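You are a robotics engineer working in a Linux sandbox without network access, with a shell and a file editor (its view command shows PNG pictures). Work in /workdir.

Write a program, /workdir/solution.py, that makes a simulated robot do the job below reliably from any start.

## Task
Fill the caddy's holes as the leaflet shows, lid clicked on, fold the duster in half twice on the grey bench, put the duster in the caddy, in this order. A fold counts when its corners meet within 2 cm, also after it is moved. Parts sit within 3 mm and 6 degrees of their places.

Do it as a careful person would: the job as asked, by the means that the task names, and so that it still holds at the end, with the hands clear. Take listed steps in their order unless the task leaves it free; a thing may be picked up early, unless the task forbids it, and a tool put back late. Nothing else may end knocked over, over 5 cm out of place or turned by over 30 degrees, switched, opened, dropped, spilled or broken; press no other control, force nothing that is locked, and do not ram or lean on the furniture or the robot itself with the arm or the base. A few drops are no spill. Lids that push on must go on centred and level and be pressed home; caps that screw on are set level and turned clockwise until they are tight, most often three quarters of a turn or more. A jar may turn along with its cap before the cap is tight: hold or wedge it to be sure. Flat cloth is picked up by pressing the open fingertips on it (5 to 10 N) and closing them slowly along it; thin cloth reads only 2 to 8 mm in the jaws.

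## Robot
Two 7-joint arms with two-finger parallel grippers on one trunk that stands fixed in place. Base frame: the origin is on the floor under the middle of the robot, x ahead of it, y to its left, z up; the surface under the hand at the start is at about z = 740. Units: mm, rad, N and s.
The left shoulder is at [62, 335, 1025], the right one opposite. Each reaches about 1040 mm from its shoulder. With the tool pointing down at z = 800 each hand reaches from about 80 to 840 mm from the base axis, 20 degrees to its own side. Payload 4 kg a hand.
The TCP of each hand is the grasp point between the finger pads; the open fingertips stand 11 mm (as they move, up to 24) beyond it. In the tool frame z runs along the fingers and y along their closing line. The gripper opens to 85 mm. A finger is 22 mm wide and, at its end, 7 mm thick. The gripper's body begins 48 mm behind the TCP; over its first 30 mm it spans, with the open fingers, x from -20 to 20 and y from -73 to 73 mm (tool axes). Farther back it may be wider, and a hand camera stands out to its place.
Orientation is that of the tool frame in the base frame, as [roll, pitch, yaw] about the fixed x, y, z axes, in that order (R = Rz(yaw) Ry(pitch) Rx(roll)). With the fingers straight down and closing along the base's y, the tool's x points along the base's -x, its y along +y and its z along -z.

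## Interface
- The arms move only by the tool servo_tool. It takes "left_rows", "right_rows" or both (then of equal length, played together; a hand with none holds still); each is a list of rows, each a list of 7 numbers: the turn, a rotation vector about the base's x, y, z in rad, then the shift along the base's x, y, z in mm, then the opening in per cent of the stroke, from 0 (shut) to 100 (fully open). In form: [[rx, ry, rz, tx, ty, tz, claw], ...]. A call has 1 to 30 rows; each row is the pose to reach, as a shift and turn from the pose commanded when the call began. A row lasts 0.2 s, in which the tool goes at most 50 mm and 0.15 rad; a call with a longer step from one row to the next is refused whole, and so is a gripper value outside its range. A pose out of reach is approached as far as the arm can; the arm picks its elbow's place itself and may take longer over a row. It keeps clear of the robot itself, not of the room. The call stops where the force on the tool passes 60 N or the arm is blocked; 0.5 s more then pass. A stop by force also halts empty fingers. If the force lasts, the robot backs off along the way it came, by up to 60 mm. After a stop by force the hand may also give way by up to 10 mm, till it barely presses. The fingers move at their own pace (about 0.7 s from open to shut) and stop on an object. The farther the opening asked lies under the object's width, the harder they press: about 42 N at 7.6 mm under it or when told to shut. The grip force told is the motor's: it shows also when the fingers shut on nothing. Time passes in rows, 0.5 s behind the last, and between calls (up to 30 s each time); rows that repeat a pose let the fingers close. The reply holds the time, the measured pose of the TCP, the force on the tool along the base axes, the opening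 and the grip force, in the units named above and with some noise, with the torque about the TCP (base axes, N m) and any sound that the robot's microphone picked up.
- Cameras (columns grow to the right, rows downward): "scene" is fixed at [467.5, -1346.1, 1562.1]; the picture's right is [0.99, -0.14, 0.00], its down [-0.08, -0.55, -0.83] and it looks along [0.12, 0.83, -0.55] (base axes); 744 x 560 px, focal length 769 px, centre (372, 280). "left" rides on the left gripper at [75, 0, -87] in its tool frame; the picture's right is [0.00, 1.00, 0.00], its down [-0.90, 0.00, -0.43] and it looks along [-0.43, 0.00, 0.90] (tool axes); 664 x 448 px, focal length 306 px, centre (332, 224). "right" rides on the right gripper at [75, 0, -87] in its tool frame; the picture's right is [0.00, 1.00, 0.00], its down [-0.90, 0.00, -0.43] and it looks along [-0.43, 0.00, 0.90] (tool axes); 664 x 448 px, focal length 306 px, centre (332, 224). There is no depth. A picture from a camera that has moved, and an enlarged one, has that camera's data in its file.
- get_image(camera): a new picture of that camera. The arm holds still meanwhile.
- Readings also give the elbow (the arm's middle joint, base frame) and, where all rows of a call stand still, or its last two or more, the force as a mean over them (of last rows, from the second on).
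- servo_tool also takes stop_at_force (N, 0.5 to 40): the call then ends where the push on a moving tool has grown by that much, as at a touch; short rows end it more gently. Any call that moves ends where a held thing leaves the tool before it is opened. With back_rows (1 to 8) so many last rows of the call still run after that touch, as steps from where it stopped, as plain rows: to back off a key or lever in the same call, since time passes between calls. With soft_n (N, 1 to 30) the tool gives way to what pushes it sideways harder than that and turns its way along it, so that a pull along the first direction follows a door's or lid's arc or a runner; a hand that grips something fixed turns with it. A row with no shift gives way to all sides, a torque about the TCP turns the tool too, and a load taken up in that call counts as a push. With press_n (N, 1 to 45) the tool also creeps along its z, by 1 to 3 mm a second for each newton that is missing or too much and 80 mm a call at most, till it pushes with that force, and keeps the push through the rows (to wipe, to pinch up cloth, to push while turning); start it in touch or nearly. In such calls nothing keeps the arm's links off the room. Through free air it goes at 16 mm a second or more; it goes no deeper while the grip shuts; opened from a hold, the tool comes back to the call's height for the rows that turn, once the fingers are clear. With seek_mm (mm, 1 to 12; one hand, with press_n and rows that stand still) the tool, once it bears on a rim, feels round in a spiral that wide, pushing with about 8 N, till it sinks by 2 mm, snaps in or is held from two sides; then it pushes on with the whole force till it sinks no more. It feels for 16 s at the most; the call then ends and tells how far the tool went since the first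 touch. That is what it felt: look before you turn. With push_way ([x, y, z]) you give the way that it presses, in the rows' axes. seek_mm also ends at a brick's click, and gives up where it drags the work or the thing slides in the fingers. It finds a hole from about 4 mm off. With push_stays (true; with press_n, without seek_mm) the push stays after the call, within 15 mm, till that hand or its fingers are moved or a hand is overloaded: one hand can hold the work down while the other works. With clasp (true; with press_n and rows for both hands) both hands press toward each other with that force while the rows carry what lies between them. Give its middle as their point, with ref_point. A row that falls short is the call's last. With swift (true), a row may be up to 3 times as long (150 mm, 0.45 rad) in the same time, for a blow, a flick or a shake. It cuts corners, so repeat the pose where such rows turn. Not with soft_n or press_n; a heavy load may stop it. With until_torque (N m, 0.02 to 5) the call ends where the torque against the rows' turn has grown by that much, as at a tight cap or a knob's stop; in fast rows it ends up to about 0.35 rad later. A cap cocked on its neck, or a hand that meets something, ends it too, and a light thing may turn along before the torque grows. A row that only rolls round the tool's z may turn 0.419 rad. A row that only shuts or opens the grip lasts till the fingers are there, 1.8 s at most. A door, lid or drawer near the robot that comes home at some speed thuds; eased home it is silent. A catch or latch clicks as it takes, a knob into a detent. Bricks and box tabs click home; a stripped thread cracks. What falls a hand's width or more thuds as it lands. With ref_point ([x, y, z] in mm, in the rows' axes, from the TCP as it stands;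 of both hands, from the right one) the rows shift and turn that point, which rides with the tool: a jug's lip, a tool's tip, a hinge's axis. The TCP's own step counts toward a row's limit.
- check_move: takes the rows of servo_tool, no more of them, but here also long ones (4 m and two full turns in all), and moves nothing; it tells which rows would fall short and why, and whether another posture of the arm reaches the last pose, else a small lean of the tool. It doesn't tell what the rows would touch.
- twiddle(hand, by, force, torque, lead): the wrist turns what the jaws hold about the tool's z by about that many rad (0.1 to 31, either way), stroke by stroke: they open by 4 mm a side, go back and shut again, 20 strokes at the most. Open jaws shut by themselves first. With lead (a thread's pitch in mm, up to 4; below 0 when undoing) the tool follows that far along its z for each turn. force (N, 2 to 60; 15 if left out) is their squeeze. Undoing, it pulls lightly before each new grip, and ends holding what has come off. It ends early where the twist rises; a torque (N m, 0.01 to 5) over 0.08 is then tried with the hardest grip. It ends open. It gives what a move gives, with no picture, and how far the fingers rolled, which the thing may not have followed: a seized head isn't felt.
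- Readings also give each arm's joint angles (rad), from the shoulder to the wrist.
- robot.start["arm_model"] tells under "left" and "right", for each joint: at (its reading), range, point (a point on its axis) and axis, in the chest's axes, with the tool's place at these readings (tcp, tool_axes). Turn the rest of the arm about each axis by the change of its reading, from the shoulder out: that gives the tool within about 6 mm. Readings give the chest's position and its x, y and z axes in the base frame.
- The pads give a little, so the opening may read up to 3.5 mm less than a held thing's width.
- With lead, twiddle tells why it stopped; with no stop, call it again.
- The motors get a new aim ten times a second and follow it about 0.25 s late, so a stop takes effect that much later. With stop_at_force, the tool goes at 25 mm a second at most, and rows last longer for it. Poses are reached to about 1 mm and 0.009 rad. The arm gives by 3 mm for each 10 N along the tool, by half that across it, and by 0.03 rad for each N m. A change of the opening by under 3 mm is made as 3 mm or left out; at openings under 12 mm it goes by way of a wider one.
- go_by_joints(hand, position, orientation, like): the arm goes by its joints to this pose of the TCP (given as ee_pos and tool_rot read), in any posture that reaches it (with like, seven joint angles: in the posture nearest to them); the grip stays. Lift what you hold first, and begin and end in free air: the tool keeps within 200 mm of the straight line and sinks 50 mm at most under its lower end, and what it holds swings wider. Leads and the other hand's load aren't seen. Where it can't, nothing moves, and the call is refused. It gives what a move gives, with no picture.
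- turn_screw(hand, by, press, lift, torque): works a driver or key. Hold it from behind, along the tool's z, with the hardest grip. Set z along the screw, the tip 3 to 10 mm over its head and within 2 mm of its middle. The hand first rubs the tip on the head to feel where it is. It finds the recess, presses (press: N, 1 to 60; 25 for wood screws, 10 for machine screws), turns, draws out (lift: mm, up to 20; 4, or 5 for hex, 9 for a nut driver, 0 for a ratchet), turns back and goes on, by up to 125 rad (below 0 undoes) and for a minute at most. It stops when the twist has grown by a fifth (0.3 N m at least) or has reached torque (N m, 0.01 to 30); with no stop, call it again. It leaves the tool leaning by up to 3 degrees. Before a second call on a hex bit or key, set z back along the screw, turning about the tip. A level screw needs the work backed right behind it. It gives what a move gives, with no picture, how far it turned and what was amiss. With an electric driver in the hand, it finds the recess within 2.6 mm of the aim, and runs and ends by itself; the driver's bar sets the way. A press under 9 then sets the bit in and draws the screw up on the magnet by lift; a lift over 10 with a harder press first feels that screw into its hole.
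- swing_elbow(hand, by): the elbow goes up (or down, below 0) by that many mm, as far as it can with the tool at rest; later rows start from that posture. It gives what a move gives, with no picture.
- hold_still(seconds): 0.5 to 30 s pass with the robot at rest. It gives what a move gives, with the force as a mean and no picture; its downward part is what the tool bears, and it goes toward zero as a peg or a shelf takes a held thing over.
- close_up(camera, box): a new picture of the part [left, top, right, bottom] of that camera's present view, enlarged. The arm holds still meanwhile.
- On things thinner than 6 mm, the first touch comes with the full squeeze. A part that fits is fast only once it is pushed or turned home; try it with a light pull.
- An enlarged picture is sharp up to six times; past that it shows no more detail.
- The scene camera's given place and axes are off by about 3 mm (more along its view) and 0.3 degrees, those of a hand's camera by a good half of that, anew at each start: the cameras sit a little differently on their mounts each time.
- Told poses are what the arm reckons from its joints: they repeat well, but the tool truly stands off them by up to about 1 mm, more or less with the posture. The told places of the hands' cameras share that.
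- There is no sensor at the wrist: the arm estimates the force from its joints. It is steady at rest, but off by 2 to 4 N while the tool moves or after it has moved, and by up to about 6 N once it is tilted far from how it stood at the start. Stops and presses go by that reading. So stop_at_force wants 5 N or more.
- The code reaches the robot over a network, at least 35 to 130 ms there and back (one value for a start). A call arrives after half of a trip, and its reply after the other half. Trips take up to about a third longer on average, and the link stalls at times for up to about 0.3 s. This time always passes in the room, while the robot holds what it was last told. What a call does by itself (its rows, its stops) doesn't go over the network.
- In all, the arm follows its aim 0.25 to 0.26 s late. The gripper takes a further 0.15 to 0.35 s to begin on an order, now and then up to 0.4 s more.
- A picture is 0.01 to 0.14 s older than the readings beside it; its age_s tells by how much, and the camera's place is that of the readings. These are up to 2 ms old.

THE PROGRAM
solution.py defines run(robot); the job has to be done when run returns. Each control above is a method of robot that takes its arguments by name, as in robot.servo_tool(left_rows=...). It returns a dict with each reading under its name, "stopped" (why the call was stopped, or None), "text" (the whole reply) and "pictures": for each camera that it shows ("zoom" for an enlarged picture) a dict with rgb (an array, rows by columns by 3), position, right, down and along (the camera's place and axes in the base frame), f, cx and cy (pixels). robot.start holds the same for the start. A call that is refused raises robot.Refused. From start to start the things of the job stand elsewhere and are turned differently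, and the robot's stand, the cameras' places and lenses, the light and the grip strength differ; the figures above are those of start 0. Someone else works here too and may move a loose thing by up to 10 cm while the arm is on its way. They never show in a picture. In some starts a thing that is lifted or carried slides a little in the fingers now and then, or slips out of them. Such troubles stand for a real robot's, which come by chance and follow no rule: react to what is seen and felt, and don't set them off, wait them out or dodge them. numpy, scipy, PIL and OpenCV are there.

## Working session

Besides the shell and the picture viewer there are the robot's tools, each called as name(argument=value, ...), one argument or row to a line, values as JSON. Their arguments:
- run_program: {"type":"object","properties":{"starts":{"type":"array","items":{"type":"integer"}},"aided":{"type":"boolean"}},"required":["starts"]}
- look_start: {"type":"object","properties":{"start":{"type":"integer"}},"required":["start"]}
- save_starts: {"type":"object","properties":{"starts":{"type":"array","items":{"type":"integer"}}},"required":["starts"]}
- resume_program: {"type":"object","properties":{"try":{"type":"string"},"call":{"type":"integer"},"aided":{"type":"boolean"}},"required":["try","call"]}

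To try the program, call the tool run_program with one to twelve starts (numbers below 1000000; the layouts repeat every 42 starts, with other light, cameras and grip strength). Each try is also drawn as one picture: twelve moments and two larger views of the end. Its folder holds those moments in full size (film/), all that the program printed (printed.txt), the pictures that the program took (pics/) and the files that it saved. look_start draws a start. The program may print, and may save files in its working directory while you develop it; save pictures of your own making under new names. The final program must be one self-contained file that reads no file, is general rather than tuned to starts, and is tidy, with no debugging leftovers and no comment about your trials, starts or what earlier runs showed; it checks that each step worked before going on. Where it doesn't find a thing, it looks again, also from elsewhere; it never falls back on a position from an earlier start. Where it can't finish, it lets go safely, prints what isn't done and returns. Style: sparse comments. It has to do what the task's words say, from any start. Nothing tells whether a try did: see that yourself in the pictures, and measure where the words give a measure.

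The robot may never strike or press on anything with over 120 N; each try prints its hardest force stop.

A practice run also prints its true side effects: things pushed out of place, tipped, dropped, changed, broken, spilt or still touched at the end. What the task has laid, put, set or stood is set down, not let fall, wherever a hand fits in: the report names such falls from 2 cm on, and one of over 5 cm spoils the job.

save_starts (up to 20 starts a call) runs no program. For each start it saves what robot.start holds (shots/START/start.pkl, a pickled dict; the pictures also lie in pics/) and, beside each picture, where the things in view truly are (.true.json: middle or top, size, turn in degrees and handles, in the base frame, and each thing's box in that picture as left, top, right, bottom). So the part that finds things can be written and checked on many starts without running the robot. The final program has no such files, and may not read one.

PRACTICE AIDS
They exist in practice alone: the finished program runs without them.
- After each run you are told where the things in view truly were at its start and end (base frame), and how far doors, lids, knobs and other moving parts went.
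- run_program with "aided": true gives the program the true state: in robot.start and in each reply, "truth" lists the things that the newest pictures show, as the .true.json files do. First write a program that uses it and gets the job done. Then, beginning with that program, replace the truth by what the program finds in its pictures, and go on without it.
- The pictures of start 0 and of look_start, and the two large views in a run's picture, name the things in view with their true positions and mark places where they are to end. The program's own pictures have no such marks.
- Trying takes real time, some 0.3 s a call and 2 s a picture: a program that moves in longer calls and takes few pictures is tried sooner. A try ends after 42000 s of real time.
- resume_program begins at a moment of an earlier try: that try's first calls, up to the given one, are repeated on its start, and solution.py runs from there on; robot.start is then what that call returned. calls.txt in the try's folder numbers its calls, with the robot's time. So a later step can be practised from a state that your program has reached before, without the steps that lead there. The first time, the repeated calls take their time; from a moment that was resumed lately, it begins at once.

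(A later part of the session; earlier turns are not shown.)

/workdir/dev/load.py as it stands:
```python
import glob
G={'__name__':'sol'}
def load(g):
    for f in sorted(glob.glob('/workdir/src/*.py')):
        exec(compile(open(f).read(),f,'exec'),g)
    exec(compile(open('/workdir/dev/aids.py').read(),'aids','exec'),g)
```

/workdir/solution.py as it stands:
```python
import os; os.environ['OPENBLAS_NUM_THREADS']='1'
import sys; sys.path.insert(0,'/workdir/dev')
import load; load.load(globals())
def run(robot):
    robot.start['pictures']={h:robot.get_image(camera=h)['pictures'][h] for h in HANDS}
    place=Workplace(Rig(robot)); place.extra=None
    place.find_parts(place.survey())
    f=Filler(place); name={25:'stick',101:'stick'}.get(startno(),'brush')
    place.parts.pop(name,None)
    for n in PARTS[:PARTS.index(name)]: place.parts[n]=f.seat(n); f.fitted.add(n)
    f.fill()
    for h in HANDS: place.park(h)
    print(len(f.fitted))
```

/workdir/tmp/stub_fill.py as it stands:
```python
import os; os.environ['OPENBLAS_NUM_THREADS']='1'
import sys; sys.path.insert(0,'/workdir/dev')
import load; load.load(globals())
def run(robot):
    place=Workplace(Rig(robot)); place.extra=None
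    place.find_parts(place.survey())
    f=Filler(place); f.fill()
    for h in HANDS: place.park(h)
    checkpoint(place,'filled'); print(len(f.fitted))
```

```bash
cd /workdir && ls runs | tail -70 | tr '\n' ' '; echo; for r in 094 095 096 097; do for d in runs/${r}_*; do echo "$(basename $d): $(head -1 $d/printed.txt | cut -c1-330)"; done; done
```

```text
086_start100 086_start101 086_start102 086_start103 086_start104 086_start105 086_start106 086_start107 086_start108 086_start111 086_start112 086_start113 087_start105 088_start104 089_start104 090_start104 091_start104 092_start104 093_start104 094_start100 094_start101 094_start104 094_start105 094_start108 094_start25 094_start26 094_start31 094_start32 094_start33 094_start34 094_start36 095_start100 095_start101 095_start104 095_start105 095_start25 095_start26 095_start3 095_start31 095_start32 095_start33 095_start34 095_start36 096_start100 096_start101 096_start104 096_start105 096_start25 096_start26 096_start3 096_start31 096_start32 096_start33 096_start34 096_start36 097_start211 097_start213 097_start219 097_start228 097_start230 097_start231 097_start234 097_start236 097_start241 097_start243 097_start246 097_start249 098_start25 099_start236 100_start36 
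094_start100: filled | 0:0.19 C 0:0.30 C 0:0.38 C 0:0.57 H 0:0.48 H 0:0.79 1:12 (12) (5) 2:12 (13) 3:12 (14) 
094_start101: filled | 0:0.20 C 0:0.31 C 0:0.38 H 0:0.19 C 0:0.20 C 0:0.20 C 0:0.17 C 0:0.32 C 0:0.46 H 0:0.43 H 0:0.30 C 0:0.35 H 0:0.19 T 0:0.20 T 0:0.27 C 0:0.36 C 0:0.47 H 0:0.49 C 0:0.37 C 0:0.25 C 0:0.25 T 0:0.27 C 0:0.36 C 0:0.57 H 0:0.82 N 0:0.85 N 0:0.85 H 0:0.75 1:16 (14) (2) 2:15 (15) 3:18 (32) (29) 0:0.39 
094_start104: filled | 0:0.19 C 0:0.26 T 0:0.38 H 0:0.34 T 0:0.30 C 0:0.39 H 0:0.31 C 0:0.36 C 0:0.37 T 0:0.24 C 0:0.18 T 0:0.32 C 0:0.29 C 0:0.27 T 0:0.25 T 0:0.22 C 0:0.30 C 0:0.29 H 0:0.34 C 0:0.40 C 0:0.44 C 0:0.44 C 0:0.23 T 0:0.23 H 0:0.24 C 0:0.36 T 0:0.32 C 0:0.21 C 0:0.21 T 0:0.20 C 0:0.24 T 0:0.39 C 0:0.23 C 0:0.28 
094_start105: filled | 0:0.17 C 0:0.22 T 0:0.23 T 0:0.16 C 0:0.19 C 0:0.36 T 0:0.45 H 0:0.38 C 0:0.30 C 0:0.55 C 0:0.75 1:4 (2) (5) 2:12 (13) 3:13 (15) 
094_start108: filled | 0:0.20 C 0:0.41 C 0:0.40 T 0:0.32 C 0:0.55 H 0:0.48 H 0:0.61 H 0:0.75 H 0:0.79 1:7 (10) (3) 2:8 (10) 3:9 (9) 
094_start25: filled | 0:0.23 T 0:0.33 C 0:0.30 C 0:0.44 C 0:0.40 C 0:0.63 C 0:0.78 1:10 (8) (3) 1:5 (3) (6) 2:9 (8) FORCED 0:0.24 H 0:0.22 C 0:0.18 C 0:0.35 C 0:0.66 H 0:0.70 H 0:0.51 H 0:0.57 H 0:0.56 H 0:0.56 H 0:0.67 H 0:0.64 H 0:0.61 H 0:0.78 EAR 0:0.99 0:1.00 N 0:1.01 C 0:0.86 H 0:0.88 N 0:0.88 N 0:0.87 EAR 0:1.01 N 0:1.01 N 0:1.01 H 0:
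094_start26: filled | 0:0.22 C 0:0.31 C 0:0.28 C 0:0.23 C 0:0.24 C 0:0.16 C 0:0.23 C 0:0.22 C 0:0.27 T 0:0.38 H 0:0.45 C 0:0.53 H 0:0.59 T 0:0.31 C 0:0.18 C 0:0.22 T 0:0.18 C 0:0.18 C 0:0.17 C 0:0.17 C 0:0.24 C 0:0.21 T 0:0.25 C 0:0.24 T 0:0.23 H 0:0.18 C 0:0.25 C 0:0.31 C 0:0.27 
094_start31: filled | 0:0.22 C 0:0.33 H 0:0.22 H 0:0.16 C 0:0.16 C 0:0.21 C 0:0.22 T 0:0.40 C 0:0.34 C 0:0.37 C 0:0.29 C 0:0.26 C 0:0.27 C 0:0.30 C 0:0.22 T 0:0.38 C 0:0.65 C 0:0.81 1:12 (12) (14) 2:9 (10) 3:5 (6) 
094_start32: filled | 0:0.19 C 0:0.23 H 0:0.19 C 0:0.26 H 0:0.49 C 0:0.74 1:18 (2) (12) 2:10 (11) 3:9 (10) FORCED 0:0.32 0:0.31 H 0:0.28 C 0:0.26 C 0:0.26 T 0:0.21 T 0:0.30 C 0:0.27 T 0:0.23 C 0:0.29 C 0:0.29 C 0:0.36 C 0:0.48 C 0:0.64 H 0:0.68 1:3 (3) (9) 2:8 (6) 3:10 (11) 
094_start33: Stopping: the can was not found.
094_start34: filled | 0:0.20 C 0:0.31 C 0:0.42 H 0:0.60 H 0:0.45 C 0:0.74 1:5 (2) (5) 2:8 (7) FORCED 0:0.25 H 0:0.20 C 0:0.25 T 0:0.40 C 0:0.33 C 0:0.82 N 0:0.83 N 0:0.83 H 0:0.82 1:12 (11) (10) 2:14 (14) 3:11 (12) 
094_start36: Stopping: the brush was not found.
095_start100: filled | 0:0.19 C 0.32 0:0.33 C 0.30 0:0.41 C 0.67 0:0.69 1:10 (2) (3) 2:8 (8) 3:11 (12) 
095_start101: filled | 0:0.20 C 0.33 0.48 0.59 0.47 0:0.48 C 0.72 0:0.74 EAR 0:1.00 1:11 (6) (11) 2:12 (13) 3:11 (13) 
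095_start104: filled | 0:0.19 C 0.37 0.39 0.26 0:0.29 H 0.23 0:0.29 H 0.19 0:0.19 C 0:0.26 C 0.22 0:0.22 C 0:0.26 C 0.29 0.34 0.83 0:0.83 
095_start105: filled | 0:0.17 C 0.19 0.30 0.46 0.68 0:0.70 C 0.67 0:0.71 C 0.72 0:0.72 C 0.68 0:0.72 C 0.72 0:0.72 C 0.83 0:0.87 1:6 (2) (4) 2:5 (6) 3:7 (9) 
095_start25: filled | 0:0.23 C 0.25 0.57 0.36 0:0.36 C 0.61 0:0.64 C 0.81 0:0.86 1:10 (8) (2) 2:7 (11) 3:15 (16) 
095_start26: filled | 0:0.22 C 0.29 0.49 0.64 0:0.66 C 0.65 0:0.68 C 0.73 0:0.72 C 0:0.62 H 0.62 0:0.62 C 0.70 0:0.71 C 0.72 0:0.75 C 0.73 0:0.74 C 0.74 0:0.74 0:0.74 0:0.75 
095_start3: filled | 0:0.17 C 0.20 0:0.24 C 0.19 0:0.20 C 0.34 0:0.39 C 0.73 0:0.79 1:9 (8) (8) 2:17 (17) 3:15 (16) 
095_start31: filled | 0:0.22 C 0.34 0.42 0.65 0:0.70 1:27 (19) (9) 2:18 (16) 3:15 (17) 
095_start32: filled | 0:0.19 C 0.36 0.45 0.83 0:0.85 1:3 (5) (2) 2:7 (8) 3:7 (10) 
095_start33: filled | 0:0.19 C 0.32 0.35 0:0.35 C 0.27 0.78 0:0.77 H 0.69 0:0.76 0:0.78 0:0.78 0:0.78 C 0.84 0:0.86 1:46 C 0:0.41 C 0.26 0:0.28 C 0.40 0.68 0:0.69 
095_start34: filled | 0:0.20 C 0.35 0.60 0:0.63 C 0.83 0:0.89 1:7 (6) (7) 2:10 (12) 3:8 (9) 
095_start36: filled | 0:0.17 0:0.32 C 0.34 0:0.35 C 0.20 0:0.21 C 0:0.21 C 0.38 0.60 0.41 0.25 0:0.27 C 0.20 0:0.24 C 0.28 0.11 0:0.14 
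096_start100: filled | 0:0.19 C 0.27 L 0.27 0.49 0.68 0:0.75 1:7 (8) (2) 2:12 (14) 3:12 (14) 
096_start101: Stopping: the stick was not found.
096_start104: filled | 0:0.19 C 0.25 L 0.29 0.53 0:0.52 H 0:0.47 H 0.42 0.50 0.61 0.54 0.34 0:0.34 C 0.35 0.26 L 0.31 0.50 0.35 0.26 0:0.23 
096_start105: filled | 0:0.17 C 0.65 0.47 0.72 0:0.74 1:19 (3) (16) 2:14 (16) 3:12 (11) 
096_start25: Stopping: the stick was not found.
096_start26: filled | 0:0.22 C 0.29 0.30 L 0.29 0.45 0.31 0.28 L 0.23 0:0.24 C 0.20 L 0.22 0.26 L 0.27 0.21 L 0.21 0.21 0:0.20 
096_start3: filled | 0:0.17 C 0.17 L 0.21 0.48 0.63 0:0.69 0:0.72 0:0.73 0:0.73 C 0.81 0:0.81 N 0:0.81 N 0:0.80 C 0.82 0:0.86 0:0.35 C 0.51 0.35 0.71 0:0.70 
096_start31: filled | 0:0.22 C 0.32 0.24 L 0.29 0.36 0.29 0.31 0.20 0:0.20 C L 0.29 0.26 L 0.28 0.44 0.46 0:0.50 
096_start32: filled | 0:0.19 C 0.41 0.53 L 0.38 0.45 0.32 L 0.28 0.31 0:0.33 C 0:0.29 C 0.20 L 0.20 0.19 L 0.31 0.31 L 0.31 0.31 0:0.32 
096_start33: filled | 0:0.20 C 0.37 0.35 L 0.41 0.78 0:0.78 1:9 (7) (2) 2:13 (14) 3:14 (16) 
096_start34: filled | 0:0.20 C 0.39 0.53 0.46 0.32 0.21 L 0.28 0:0.31 C 0.23 0.28 0.47 0:0.48 C 0.57 0.56 0.38 0.68 0.24 0:0.36 
096_start36: filled | 0:0.17 L 0.38 0.31 0:0.29 C 0.23 L 0.37 0.42 0.49 0.52 0:0.54 H 0.42 L 0.56 0.53 0.74 0:0.74 1:9 (2) (2) 2:16 (12) 3:17 (17) 
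097_start211: filled | 0:0.17 C 0.41 k2 0.45 k1 0.58 k0 0.33 0:0.31 C 0.50 0:0.58 C 0.75 0:0.78 SIDE 0.54 0:0.58 C 0.72 0:0.73 1:16 C 0.66 0:0.69 SIDE 0.70 0:0.70 1:16 (5) (17) 2:145 
097_start213: filled | 0:0.16 C 0.22 L 0.23 k2 0.27 L 0.23 k2 0.42 0:0.49 C 0.75 0:0.80 1:7 (10) (2) 2:13 (11) 3:11 (9) 
097_start219: filled | 0:0.19 C 0.40 k2 0.60 0:0.61 N 0:0.61 N 0:0.61 C 0.66 0:0.71 C 0.72 0:0.74 C 0.72 0:0.74 C 0.71 0:0.74 N 0:0.76 SIDE 0.65 k0 0.49 k2 0.59 0:0.59 
097_start228: filled | 0:0.18 C 0.29 k2 0.32 k2 0.25 L 0.25 k2 0.30 0:0.30 C 0.34 k2 0.44 k1 0.50 k0 0.40 k2 0.51 k1 0.66 k0 0.44 0:0.44 
097_start230: Stopping: the bench and the leaflet were not found.
097_start231: filled | 0:0.17 C 0.18 L 0.20 k2 0.44 k1 0.62 k0 0.40 0:0.43 C 0.76 0:0.76 1:6 (11) (3) 2:8 (7) 3:16 (13) 
097_start234: filled | 0:0.20 C 0.40 k2 0.36 k1 0.75 0:0.76 EAR 0:1.00 1:32 (2) (28) (28) C 0.74 0:0.77 1:71 C 0.21 L 0.18 k2 0.25 L 0.21 k2 0.23 0:0.23 L 0.22 k2 0.27 k2 0.50 k1 0.56 k0 0.52 0:0.51 
097_start236: Stopping: the brush was not found.
097_start241: filled | 0:0.22 C 0.49 0:0.51 C 0.82 0:0.86 1:29 (2) (10) 2:37 (17) 3:105 L 0.26 k2 0.21 L 0.28 k2 0.21 L 0.21 k2 0.18 0:0.21 C 0.21 L 0.22 k2 0.36 k1 0.77 0:0.77 
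097_start243: filled | 0:0.19 C 0.38 k2 0.54 0:0.55 N 0:0.54 N 0:0.55 C 0.29 L 0.34 k2 0.46 k1 0.73 k0 0.46 0:0.45 C 0.73 0:0.74 1:26 C 0.65 0:0.67 1:12 (9) (2) 2:8 (10) 3:11 (12) 
097_start246: filled | 0:0.17 L 0.37 k2 0.25 L 0.32 k2 0.32 0:0.35 C 0.30 L 0.38 k2 0.40 k1 0.71 0:0.73 N 0:0.73 N 0:0.70 SIDE 0.57 k0 0.52 k2 0.37 0:0.37 C 0.42 k2 0.57 0:0.60 
097_start249: filled | 0:0.21 C 0.19 L 0.22 k2 0.38 k1 0.72 k0 0.63 0:0.62 C 0.54 0:0.57 C 0.65 0:0.68 C 0.61 0:0.63 C 0.61 0:0.63 SIDE 0.57 k0 0.30 L 0.33 k2 0.26 k2 0.67 0:0.74 
```

```bash
cd /workdir && cat src/b_vision.py | sed -n 1,260p
```

```text
class View:
    """A picture with its camera. Its tones are log red/green, blue/green and brightness against the bench."""

    def __init__(self, picture, cast=None):
        self.rgb = np.ascontiguousarray(picture["rgb"], np.uint8)
        self.origin = np.array(picture["position"], float)
        self.frame = np.array([picture["right"], picture["down"], picture["along"]], float).T
        self.f = float(picture["f"])
        self.centre = np.array([picture["cx"], picture["cy"]], float) - 0.5
        self.size = np.array(self.rgb.shape[1::-1])
        self.open = np.ones(self.rgb.shape[:2], np.float32)
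        self.log = np.log(self.rgb.astype(np.float32) + 8)
        self.tensors = {}
        self.balance(cast)

    def balance(self, cast, bench=None):
        red, green, blue = cv2.split(cv2.GaussianBlur(self.log, (0, 0), 0.8))
        tones = np.dstack([red - green, blue - green, green])
        low, high = bench or ((400, -600), (800, 500))
        pixels = np.dstack(np.meshgrid(np.arange(0, self.size[0], 6), np.arange(0, self.size[1], 6)))
        ground = self.on_level(pixels, BENCH_Z)[..., :2]
        some = tones[::6, ::6]
        on_bench = np.all((ground > low) & (ground < high), -1)

        def greys(tone, within):
            grey = np.all(np.abs(some[..., :2] - tone) < within, -1) & (some[..., 2] > 4.2)
            return next(some[chosen] for chosen in (grey & on_bench, grey, np.ones_like(grey)) if chosen.sum() >= 100)

        usual = np.median(greys(bench_tone(greys(0, 0.3)) if cast is None else cast, 0.06), 0)
        self.cast = usual[:2] if cast is None else cast
        self.tones = tones - np.float32([*self.cast, usual[2]])

    def ride(self, pos, axes, width, offset):
        """Corrects the place of a hand's camera and blanks out its own fingers."""
        self.origin = self.origin + axes @ offset
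        half, tip = width / 2, fingertip(width)
        boxes = [((-12, 12), (half - 1, half + 10), (tip - 40, tip + 1)),
                 ((-12, 12), (half, half + 16), (tip - 45, tip - 6)),
                 ((-19, 19), (half + 2, half + 36), (tip - 62, tip - 37)),
                 ((-20, 20), (0, 75), (-70, -47))]
        for box, side in itertools.product(boxes, (1, -1)):
            self.blank(pos + (lattice(*box) * [1, side, 1]) @ axes.T)

    def blank(self, points):
        """Leaves out the part of the picture that a convex thing with these points covers."""
        pixels = np.clip(self.project(points), -5000, 5000).astype(np.int32)
        self.open = cv2.fillConvexPoly(self.open.copy(), cv2.convexHull(pixels), 0.0)

    def without(self, things, heap=()):
        """This view with these things left out, and the yellow that reaches these places on the bench."""
        view = copy.copy(self)
        if len(heap):
            labels = cv2.connectedComponents(cv2.dilate(self.yellow().astype(np.uint8), np.ones((3, 3))))[1]
            pixels = self.project(np.c_[heap, np.full(len(heap), BENCH_Z + 14)])
            columns, rows = pixels[np.all((pixels > 0) & (pixels < self.size - 1), 1)].astype(int).T
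            view.open = self.open * ~(np.isin(labels, labels[rows, columns]) & (labels > 0))
        for points in things:
            if np.all((points - self.origin) @ self.frame[:, 2] > 5):
                view.blank(points)
        return view

    def yellow(self):
        """Where the picture shows the duster."""
        red, blue, light = cv2.split(self.tones)
        sure = (blue < -0.6) & (red < 0.4) & (light > -0.9) & (self.open > 0)
        likely = (blue < -0.33 - 0.3 * np.maximum(red - 0.1, 0)) & (red < 0.42)
        count, labels = cv2.connectedComponents(likely.astype(np.uint8), connectivity=4)
        votes = np.bincount(labels[sure], minlength=count)
        return likely & (votes > max(30, 0.03 * votes.max()))[labels]

    def project(self, points):
        local = (np.asarray(points) - self.origin) @ self.frame
        return self.f * local[..., :2] / np.maximum(local[..., 2:], 1e-3) + self.centre

    def rays(self, pixels):
        flat = (np.asarray(pixels, float) - self.centre) / self.f
        return np.concatenate([flat, np.ones_like(flat[..., :1])], -1) @ self.frame.T

    def on_level(self, pixels, z):
        rays = self.rays(pixels)
        return self.origin + rays * (z - self.origin[2]) / np.minimum(rays[..., 2:], -1e-3)

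    def scale(self, point):
        """Pixels to a millimetre at this point."""
        return self.f / max((np.asarray(point) - self.origin) @ self.frame[:, 2], 30.0)

    def shows(self, points):
        return sample(self.open, self.project(points)) > 0.9

    def tensor(self, blur):
        step = max(0, round(2 * math.log2(max(blur, 0.1) / 0.8)))
        if step not in self.tensors:
            blur = 0.8 * 2 ** (step / 2)
            fine = max(0.7, blur / 2)
            smooth = cv2.GaussianBlur(self.log, (0, 0), fine)
            gx, gy = (cv2.Sobel(smooth, cv2.CV_32F, i, 1 - i, scale=0.125) for i in (1, 0))
            products = np.dstack([(a * b).mean(2) for a, b in ((gx, gx), (gx, gy), (gy, gy))])
            self.tensors[step] = cv2.GaussianBlur(products, (0, 0), blur) * 9 * math.hypot(fine, 0.8) * blur
        return self.tensors[step]


def bench_tone(tones):
    """The colour of the bench among these tones: of all large things it is the bluest."""
    order = np.argsort(tones[:, 1] - tones[:, 0])
    return np.median(tones[order[int(0.6 * len(order)):int(0.9 * len(order))], :2], 0)


def sample(image, pixels):
    flat = np.clip(np.reshape(pixels, (-1, 2)), -9, 9999).astype(np.float32)
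    padded = np.resize(flat, (-(-len(flat) // 500), 500, 2))
    values = cv2.remap(image, padded, None, cv2.INTER_LINEAR).reshape(-1, *image.shape[2:])
    return values[:len(flat)].reshape(np.shape(pixels)[:-1] + image.shape[2:])


TONES = {
    "red": ((0.55, -0.35, -1.5), (1.0, 0.05, 0.0)),
    "white": ((-0.04, -0.07, 0.3), (0.05, 0.04, 1.5)),
    "paper": ((-0.04, -0.09, 0.2), (0.06, 0.03, 1.5)),
    "pale": ((-0.03, -0.14, 0.0), (0.06, 0.03, 1.5)),
    "cream": ((-0.02, -0.25, 0.25), (0.1, -0.04, 1.5)),
    "blue": ((-1.2, 0.15, -1.5), (-0.1, 0.9, 0.1)),
    "bristle": ((0.05, -0.24, -1.4), (0.16, -0.07, 0.0)),
    "brass": ((0.1, -0.9, -1.2), (0.3, -0.4, 0.4)),
    "handle": ((0.19, -0.4, -1.5), (0.5, -0.1, -0.1)),
    "steel": ((-0.03, -0.13, -0.4), (0.06, 0.04, 1.5)),
    "tray": ((0.08, -0.33, -0.3), (0.19, -0.19, 0.7)),
    "block": ((0.14, -0.26, -0.7), (0.42, -0.03, 0.1)),
    "bench": ((-0.04, -0.03, -0.5), (0.02, 0.08, 0.25)),
}


def likeness(tones, low, high):
    outside = np.maximum(np.maximum(low - tones, tones - high), 0) / np.float32([0.04, 0.04, 0.15])
    return np.exp(-0.5 * (outside ** 2).sum(-1))


class Shape:
    """The edges and coloured spots of a thing, in a frame at the middle of its foot."""

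    def __init__(self, profile=()):
        self.profile = np.array(profile, float)
        self.edges = np.zeros((0, 4, 3))
        self.spots = np.zeros((0, 4, 3))

    def edge(self, points, tangents, face, other_face):
        rows = np.stack(np.broadcast_arrays(points, tangents, face, other_face), 1)
        self.edges = np.concatenate([self.edges, rows])
        return self

    def line(self, a, b, count, face=UP, other_face=UP):
        a, b = np.array(a, float), np.array(b, float)
        return self.edge(a + np.outer((np.arange(count) + 0.5) / count, b - a), unit(b - a), face, other_face)

    def frame(self, middle, half, z, count):
        corners = [at(np.add(middle, np.multiply(half, s)), z) for s in ((1, 1), (-1, 1), (-1, -1), (1, -1))]
        for k in range(4):
            self.line(corners[k - 1], corners[k], count)
        return self

    def ring(self, radius, z, count, end=0, middle=(0, 0)):
        """A circle on the side of a round thing (inside, for a radius below 0), or at its upper (1) or lower (-1) end."""
        out = np.array([at(way(a), 0) for a in (np.arange(count) + 0.5) * 2 * math.pi / count])
        return self.edge(at(middle, z) + radius * out, np.cross(UP, out), out, end * UP if end else out)

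    def spot(self, tone, points, facing=UP):
        rows = np.stack(np.broadcast_arrays(np.atleast_2d(points), unit(facing), *TONES[tone]), 1)
        self.spots = np.concatenate([self.spots, rows])
        return self

    def above(self, z):
        """This shape without its edges under a height."""
        shape = copy.copy(self)
        shape.edges = self.edges[self.edges[:, 0, 2] > z]
        return shape

    def facing(self, view, origins, axes):
        """The camera's place in the thing's frame; a round thing is spun to face it."""
        eye = np.einsum("nij,ni->nj", axes, view.origin - origins)
        if not len(self.profile):
            return eye, axes
        spun = axes @ turn(np.outer(np.arctan2(eye[:, 1], eye[:, 0]), UP))
        return np.stack([np.hypot(eye[:, 0], eye[:, 1]), 0 * eye[:, 0], eye[:, 2]], 1), spun

    def covered(self, points, eye):
        """Whether the top of a round thing hides these points."""
        if not len(self.profile):
            return np.zeros(points.shape[:2], bool)
        radius, top = self.profile[-1]
        sight = eye[:, None] - points
        share = (top - points[..., 2]) / np.maximum(sight[..., 2], 1e-3)
        crossing = points[..., :2] + share[..., None] * sight[..., :2]
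        return (points[..., 2] < top - 12) & ((crossing ** 2).sum(-1) < (radius - 0.3) ** 2)

    def outline(self, view, origins, axes, every=1):
        eye, axes = self.facing(view, origins, axes)
        points, tangents, face, other_face = self.edges[::every].transpose(1, 0, 2)
        seen = np.maximum(eye @ face.T - (points * face).sum(1), eye @ other_face.T - (points * other_face).sum(1)) > 0
        points, tangents = (np.broadcast_to(a, (len(eye),) + a.shape) for a in (points, tangents))
        if len(self.profile) and self.profile[-1, 1] > 20:
            z = np.repeat(np.arange(4, self.profile[-1, 1] - 2, 6 * every), 2)
            radius = np.interp(z, self.profile[:, 1], self.profile[:, 0])
            angle = np.arccos(np.minimum(radius / np.maximum(eye[:, :1], 1e-3), 1)) * np.resize([1, -1], len(z))
            sides = np.stack(np.broadcast_arrays(radius * np.cos(angle), radius * np.sin(angle), z), -1)
            points = np.concatenate([points, sides], 1)
            tangents = np.concatenate([tangents, np.broadcast_to(UP, sides.shape)], 1)
            seen = np.concatenate([seen, eye[:, :1] > radius + 0.1 * np.abs(eye[:, 2:])], 1)
        back = axes.transpose(0, 2, 1)
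        return origins[:, None] + points @ back, tangents @ back, seen & ~self.covered(points, eye)

    def edge_votes(self, view, origins, axes, blur, every=1):
        points, tangents, seen = self.outline(view, origins, axes, every)
        pixels = view.project(points)
        dx, dy = np.moveaxis(view.project(points + tangents) - pixels, -1, 0)
        xx, xy, yy = np.moveaxis(sample(view.tensor(blur * view.scale(origins.mean(0))), pixels), -1, 0)
        crosswise = np.maximum(xx * dy * dy - 2 * xy * dx * dy + yy * dx * dx, 0) / (dx * dx + dy * dy + 1e-9)
        strength = np.maximum(np.sqrt(crosswise) - np.sqrt(np.maximum(xx + yy - crosswise, 0)), 0)
        weight = seen * sample(view.open, pixels)
        return (weight * strength / (strength + 0.15)).mean(1), weight.mean(1)

    def tone_votes(self, view, origins, axes):
        eye, axes = self.facing(view, origins, axes)
        points, facing, low, high = self.spots.transpose(1, 0, 2)
        seen = eye @ facing.T - (points * facing).sum(1) > 0.2 * np.linalg.norm(eye, axis=1, keepdims=True)
        points = np.broadcast_to(points, (len(eye),) + points.shape)
        pixels = view.project(origins[:, None] + points @ axes.transpose(0, 2, 1))
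        weight = (seen & ~self.covered(points, eye)) * sample(view.open, pixels)
        return (weight * likeness(sample(view.tones, pixels), low, high)).mean(1), weight.mean(1)

    def tone_score(self, views, origins, axes):
        votes, weight = np.sum([self.tone_votes(view, origins, axes) for view in views], 0)
        return votes / np.maximum(weight, 0.25)

    def edge_score(self, views, origins, axes, blur, every=1):
        votes, weight = np.sum([self.edge_votes(view, origins, axes, blur, every) for view in views], 0)
        return votes / np.maximum(weight, 0.2)

    def score(self, views, origins, axes, blur, every=1):
        return self.edge_score(views, origins, axes, blur, every) * (0.2 + 0.8 * self.tone_score(views, origins, axes))


def standing(z=BENCH_Z, rest=np.eye(3), pivot=(0, 0, 0)):
    """Makes rows of x, y and yaw into poses of a thing with its pivot at height z, a number or a function of rows."""
    def poses(rows):
        axes = turn(np.outer(rows[:, 2], UP)) @ rest
        heights = z(rows) if callable(z) else np.full(len(rows), z)
        return np.c_[rows[:, :2], heights] - axes @ np.asarray(pivot, float), axes
    return poses


def lattice(*ranges):
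    return np.stack(np.meshgrid(*ranges, indexing="ij"), -1).reshape(-1, len(ranges)).astype(float)


def refine(shape, views, poses, row, units, coarse, fine=0.5):
    """Climbs to the best pose near row, in steps and with a blur that shrink from coarse to fine."""
    near = [0, -0.5, 0.5, -1, 1, -1.7, 1.7][:{1: 7, 2: 7, 3: 5}.get(np.count_nonzero(units), 3)]
    moves = lattice(*[np.array(near) * u if u else [0] for u in units])
    row, step = np.array(row, float), float(coarse)
    for _ in range(60):
        judge = shape.score if step > 2.5 else shape.edge_score
```

```bash
cd /workdir && for d in runs/086_*; do echo "$(basename $d): $(wc -l < $d/calls.txt) $(tail -3 $d/printed.txt | tr '\n' '|' | cut -c1-250)"; done; ls runs/097_start241/pics | head -3; ls -la keep; df -h /workdir | tail -1; cat dev/env.py; sed -n 260,300p src/b_vision.py
```

```text
086_start100: 978 the duster does not stand out flat over the edge; trying again|Stopping: the duster could not be folded and put away.|Not done: the duster does not lie folded twice in the caddy.|
086_start101: 1071 the jaws jammed on the duster; trying again|Stopping: the duster could not be folded and put away.|Not done: the duster does not lie folded twice in the caddy.|
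086_start102: 280 
086_start103: 443 the load left the fingers; trying again|
086_start104: 1084 the duster's edge did not come into the jaws; trying again|Stopping: the duster could not be folded and put away.|Not done: the duster does not lie folded twice in the caddy.|
086_start105: 1288 the duster does not stand out flat over the edge; trying again|Stopping: the duster could not be folded and put away.|Not done: the duster does not lie folded twice in the caddy.|
086_start106: 496 
086_start107: 402 the load left the fingers; trying again|
086_start108: 49 Not done: the bar is not in its place.|Not done: the brush is not in its place.|Not done: the duster does not lie folded twice in the caddy.|
086_start111: 280 
086_start112: 373 
086_start113: 320 
000_left.json
000_left.png
000_right.json
total 2379124
drwxr-xr-x  2 agent agent     4096 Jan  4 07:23 .
drwxr-xr-x 10 agent agent     4096 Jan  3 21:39 ..
-rw-r--r--  1 agent agent  9125439 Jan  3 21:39 084_start25.pkl
-rw-r--r--  1 agent agent 11181722 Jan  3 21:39 084_start26.pkl
-rw-r--r--  1 agent agent  9870651 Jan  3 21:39 084_start32.pkl
-rw-r--r--  1 agent agent 11435451 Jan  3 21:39 084_start33.pkl
-rw-r--r--  1 agent agent 10397524 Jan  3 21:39 084_start34.pkl
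-rw-r--r--  1 agent agent 10279942 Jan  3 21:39 084_start35.pkl
-rw-r--r--  1 agent agent 12421454 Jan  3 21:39 084_start37.pkl
-rw-r--r--  1 agent agent 11426311 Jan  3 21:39 084_start38.pkl
-rw-r--r--  1 agent agent 11607757 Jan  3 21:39 084_start43.pkl
-rw-r--r--  1 agent agent 11136005 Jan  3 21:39 084_start45.pkl
-rw-r--r--  1 agent agent 11845511 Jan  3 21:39 084_start60.pkl
-rw-r--r--  1 agent agent 46571520 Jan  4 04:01 094_100.tar
-rw-r--r--  1 agent agent 83988480 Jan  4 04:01 094_101.tar
-rw-r--r--  1 agent agent 77004800 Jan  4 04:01 094_104.tar
-rw-r--r--  1 agent agent 49387520 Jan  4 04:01 094_105.tar
-rw-r--r--  1 agent agent 40785920 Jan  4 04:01 094_108.tar
-rw-r--r--  1 agent agent 89507840 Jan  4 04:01 094_25.tar
-rw-r--r--  1 agent agent 82677760 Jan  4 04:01 094_26.tar
-rw-r--r--  1 agent agent 71598080 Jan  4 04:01 094_31.tar
-rw-r--r--  1 agent agent 87746560 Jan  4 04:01 094_32.tar
-rw-r--r--  1 agent agent 18022400 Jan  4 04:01 094_33.tar
-rw-r--r--  1 agent agent 70737920 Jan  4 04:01 094_34.tar
-rw-r--r--  1 agent agent 71024640 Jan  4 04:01 094_36.tar
-rw-r--r--  1 agent agent 44738560 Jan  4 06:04 095_100.tar
-rw-r--r--  1 agent agent 38656000 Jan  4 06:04 095_101.tar
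-rw-r--r--  1 agent agent 35788800 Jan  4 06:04 095_104.tar
-rw-r--r--  1 agent agent 49315840 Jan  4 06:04 095_105.tar
-rw-r--r--  1 agent agent 36679680 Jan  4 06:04 095_25.tar
-rw-r--r--  1 agent agent 45557760 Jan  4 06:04 095_26.tar
-rw-r--r--  1 agent agent 52357120 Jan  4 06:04 095_3.tar
-rw-r--r--  1 agent agent 37642240 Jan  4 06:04 095_31.tar
-rw-r--r--  1 agent agent 37703680 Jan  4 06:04 095_32.tar
-rw-r--r--  1 agent agent 51630080 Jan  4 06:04 095_33.tar
-rw-r--r--  1 agent agent 39249920 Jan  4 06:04 095_34.tar
-rw-r--r--  1 agent agent 37150720 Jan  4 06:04 095_36.tar
-rw-r--r--  1 agent agent 41287680 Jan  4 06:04 096_100.tar
-rw-r--r--  1 agent agent 51742720 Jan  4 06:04 096_101.tar
-rw-r--r--  1 agent agent 29429760 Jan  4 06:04 096_104.tar
-rw-r--r--  1 agent agent 35205120 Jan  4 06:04 096_105.tar
-rw-r--r--  1 agent agent 56156160 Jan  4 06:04 096_25.tar
-rw-r--r--  1 agent agent 30863360 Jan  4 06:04 096_26.tar
-rw-r--r--  1 agent agent 47872000 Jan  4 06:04 096_3.tar
-rw-r--r--  1 agent agent 28590080 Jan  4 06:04 096_31.tar
-rw-r--r--  1 agent agent 28303360 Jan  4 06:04 096_32.tar
-rw-r--r--  1 agent agent 41748480 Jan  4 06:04 096_33.tar
-rw-r--r--  1 agent agent 29736960 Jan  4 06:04 096_34.tar
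-rw-r--r--  1 agent agent 44810240 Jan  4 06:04 096_36.tar
-rw-r--r--  1 agent agent 54886400 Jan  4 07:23 097_211.tar
-rw-r--r--  1 agent agent 44072960 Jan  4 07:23 097_213.tar
-rw-r--r--  1 agent agent 34375680 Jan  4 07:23 097_219.tar
-rw-r--r--  1 agent agent 25794560 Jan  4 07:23 097_228.tar
-rw-r--r--  1 agent agent  5795840 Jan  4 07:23 097_230.tar
-rw-r--r--  1 agent agent 42813440 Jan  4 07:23 097_231.tar
-rw-r--r--  1 agent agent 50739200 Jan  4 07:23 097_234.tar
-rw-r--r--  1 agent agent 36874240 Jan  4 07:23 097_236.tar
-rw-r--r--  1 agent agent 45742080 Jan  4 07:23 097_241.tar
-rw-r--r--  1 agent agent 54773760 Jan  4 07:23 097_243.tar
-rw-r--r--  1 agent agent 39393280 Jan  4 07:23 097_246.tar
-rw-r--r--  1 agent agent 33054720 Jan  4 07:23 097_249.tar
-rw-r--r--  1 agent agent 85698236 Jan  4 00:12 surveys.pkl
/dev/vda        252G  7.9G   74G  10% /
import sys,pickle,json,glob,os; sys.path.insert(0,'/workdir/dev')
import load; load.load(globals())
from mont import mont
from PIL import Image
def mkview(d):
    v=View.__new__(View); v.__dict__.update(d); return v
def fileview(png):
    d=json.load(open(png[:-4]+'.json')); d['rgb']=np.array(Image.open(png).convert('RGB')); return View(d)
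def true_of(s):
    T={}
    for k in (s%42,s%42+42,s%42+84):
        for f in glob.glob(f'/workdir/shots/{k}/pics/*.true.json'):
            for t in json.load(open(f))['things']: T[t['name']]=t
    return T
def mkview(d,cast=None):
    return View(dict(rgb=d['rgb'],position=d['origin'],right=d['frame'][:,0],down=d['frame'][:,1],along=d['frame'][:,2],f=d['f'],cx=d['centre'][0]+.5,cy=d['centre'][1]+.5),cast)
def draw(im,v,shape,origins,axes,col=(0,255,0),k=1):
    p,t,seen=shape.outline(v,origins,axes)
    for q in v.project(p[0][seen[0]]):
        if abs(q).max()<5000: cv2.circle(im,tuple(np.round(((q+.5)*k-.5)*16).astype(int).tolist()),16,col,-1,cv2.LINE_AA,4)
    return im
def runviews(run):
    out={}
    with open(f'/workdir/runs/{run}/views.pkl','rb') as f:
        while True:
            try: r=pickle.load(f)
            except EOFError: break
            out[r[0]]=r
    return out
def runfile(run,n):
    fs=sorted(f for f in glob.glob(f'/workdir/runs/{run}/pics/*.png') if not os.path.basename(f).startswith('000_'))
    fs.sort(key=lambda f:int(os.path.basename(f).split('_')[0]))
    ks=sorted(runviews(run)); return fs[len(fs)-len(ks)+ks.index(n)]
def runview(run,n):
    r=runviews(run)[n]; f=runfile(run,n)
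    d=json.load(open(f[:-4]+'.json')); d['rgb']=np.array(Image.open(f).convert('RGB')); v=View(d,r[3])
    if r[2]: v.ride(*r[2])
    v.state=r[4]; v.cam=r[1]; v.hand=r[2]
    return v
def sheet(ims,cols,w=500,out='/workdir/tmp/a.png'):
    h=int(w*ims[0].shape[0]/ims[0].shape[1]); ims=[cv2.resize(np.ascontiguousarray(i),(w,h),interpolation=cv2.INTER_AREA) for i in ims]
    ims+= [0*ims[0]]*(-len(ims)%cols)
    Image.fromarray(np.vstack([np.hstack(ims[i:i+cols]) for i in range(0,len(ims),cols)])).save(out)
def layout(s):
    b,c,l,d,parts,box=pickle.load(open('/workdir/tmp/layouts.pkl','rb'))[s%42]
    p=Workplace(None); p.bench,p.caddy,p.leaflet=b,c,l; p.duster=d; p.start_parts=parts; p.box=box
    p.parts={n:(at(out_of(c,HOLES[n]),CADDY_FLOOR),np.eye(3)) for n in HOLES}
    return p
def plan_im(p,polys=(),label=''):
    im=np.full((200,300,3),255,np.uint8); f=lambda q:np.c_[160-np.array(q)[:,1]/6.2,195-np.array(q)[:,0]/6.2].astype(np.int32)
    R=lambda fr,a,b,c=None:out_of(fr,[(a,b),(-a,b),(-a,-b if c is None else c),(a,-b if c is None else c)])
    cv2.polylines(im,[f(R(p.bench,360,620))],True,(0,0,0)); cv2.fillPoly(im,[f(R(p.caddy,113,155))],(200,150,90)); cv2.fillPoly(im,[f(R(p.caddy,113,-71,-155))],(130,60,30)); cv2.fillPoly(im,[f(R(p.leaflet,210,100))],(150,150,255))
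    cv2.fillPoly(im,[f(p.box)],(240,220,0))
    for q in f(list(p.start_parts.values())): cv2.circle(im,tuple(q.tolist()),3,(0,0,200),-1)
    for h in HANDS: cv2.circle(im,tuple(f([SHOULDER[h]])[0].tolist()),int(712/6.2),(0,180,0))
    for q in polys: cv2.polylines(im,[f(q)],True,(255,0,0))
    cv2.putText(im,label,(2,12),0,0.45,(255,0,255)); return im
def looks(run,cams=('left',),r=260,mark=True):
    ims=[]
    for n,rec in sorted(runviews(run).items()):
        if rec[1] not in cams: continue
        v=runview(run,n); t=[t for t in v.state.get('truth') or [] if t['name']=='duster']
        if rec[1]=='scene':
            h=v.rgb.shape[0]; im=cv2.resize(v.rgb[:,(v.rgb.shape[1]-h)//2:][:,:h],(520,520))
        else:
            y=v.yellow()
            if y.sum()<800 or v.origin[2]<1000 or v.f>345: continue
            c=v.on_level(np.argwhere(y).mean(0)[::-1],742) if not t else t[0]['centre']
            s=np.linspace(r,-r,520); P=at(c,742)+np.dstack([*np.meshgrid(s,s,indexing='ij'),np.zeros((520,520))])
            im=cv2.remap(v.rgb,v.project(P).astype(np.float32),None,cv2.INTER_CUBIC)
            if t and mark:
                for i,k in enumerate(t[0]['own_corners']):
                    q=v.on_level(v.project(np.array(k)),742); cv2.circle(im,(int(260-(q[1]-c[1])*260/r),int(260-(q[0]-c[0])*260/r)),4,[(255,0,0),(0,160,0),(0,0,255),(255,255,255)][i],-1)
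        cv2.putText(im,'%s %d'%(run,n),(4,22),0,0.7,(255,0,255),2); ims.append(im)
    return ims
_runview0=runview
_KEEP={}
def runview(run,n):
    f='/workdir/keep/%s.pkl'%run
    if run not in _KEEP: _KEEP.clear(); _KEEP[run]=pickle.load(open(f,'rb')) if os.path.exists(f) else {}
    if n not in _KEEP[run]: return _runview0(run,n)
    png,d,r=_KEEP[run][n]; import io
    d=dict(d); d['rgb']=np.array(Image.open(io.BytesIO(png)).convert('RGB')); v=View(d,r[3])
    if r[2]: v.ride(*r[2])
    v.state=r[4]; v.cam=r[1]; v.hand=r[2]
    return v
def keep(run,ns):
    rv=runviews(run); out={}
    for n in ns:
        if n in rv: f=runfile(run,n); out[n]=(open(f,'rb').read(),json.load(open(f[:-4]+'.json')),rv[n])
    pickle.dump(out,open('/workdir/keep/%s.pkl'%run,'wb'))
        judge = shape.score if step > 2.5 else shape.edge_score
        index = int(np.argmax(judge(views, *poses(row + 1.5 * step * moves), max(step, fine))))
        row = row + 1.5 * step * moves[index]
        if index == 0:
            step /= 2
            if step < fine / 10:
                break
    return row, float(shape.score(views, *poses(row[None]), fine)[0])


def search(shape, views, poses, rows, units, coarse, fine=0.5, tries=3, trust=lambda row: 1):
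    """The best pose among and between these rows, and its score, weighted by the trust in it."""
    def in_chunks(function, some):
        return np.concatenate([function(*poses(c)) for c in np.array_split(some, len(some) // 4000 + 1)])

    tones = in_chunks(lambda *pose: shape.tone_score(views, *pose), rows)
    rows = rows[tones >= 0.7 * tones.max() - 0.05] if tones.max() > 0.15 else rows[:1]
    if len(rows) > 1500:
        rows = rows[np.argsort(-in_chunks(lambda *pose: shape.score(views, *pose, coarse, 4), rows))[:1500]]
    scores = in_chunks(lambda *pose: shape.score(views, *pose, coarse), rows)
    found = []
    while len(rows) and len(found) < tries:
        row = rows[np.argmax(scores)]
        found.append(refine(shape, views, poses, row, units, coarse, fine))
        apart = np.linalg.norm(rows[:, :2] - row[:2], axis=1) > 4 * coarse
        rows, scores = rows[apart], scores[apart]
    return max(((row, score * trust(row)) for row, score in found), key=lambda pair: pair[1])


PAD_BIAS = np.array([-0.1, 0.0, -0.2])
FRONT = (1, 0, 0)
BENCH_HALF = np.array([360.0, 620.0])
BLOCK_TOP, CADDY_FLOOR, TRAY_TOP = BENCH_Z + 22, BENCH_Z + 6, BENCH_Z + 34
TRAY_MIDDLE = np.array([0.0, 42.0])
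HOLES = {"can": np.array([-74.0, -113.0]), "stick": np.array([-8.0, -113.0]),
         "bar": np.array([43.0, -113.0]), "brush": np.array([90.0, -113.0])}


def bar_shape():
    shape = Shape().spot("red", [(x, y, 62) for x in (-7, 7) for y in (-7, 7)])
    for k in range(4):
```

```bash
cd /workdir && cp tmp/stub_fill.py solution.py && for f in keep/09[4-7]_*.tar; do tar xf $f --skip-old-files; done; ls runs/094_start100/pics | wc -l; grep -h SEEN runs/09[4-7]_*/notes.txt | wc -l; grep -l SEEN runs/0[0-8]*/notes.txt | tr '\n' ' '
```

```text
212
109
```

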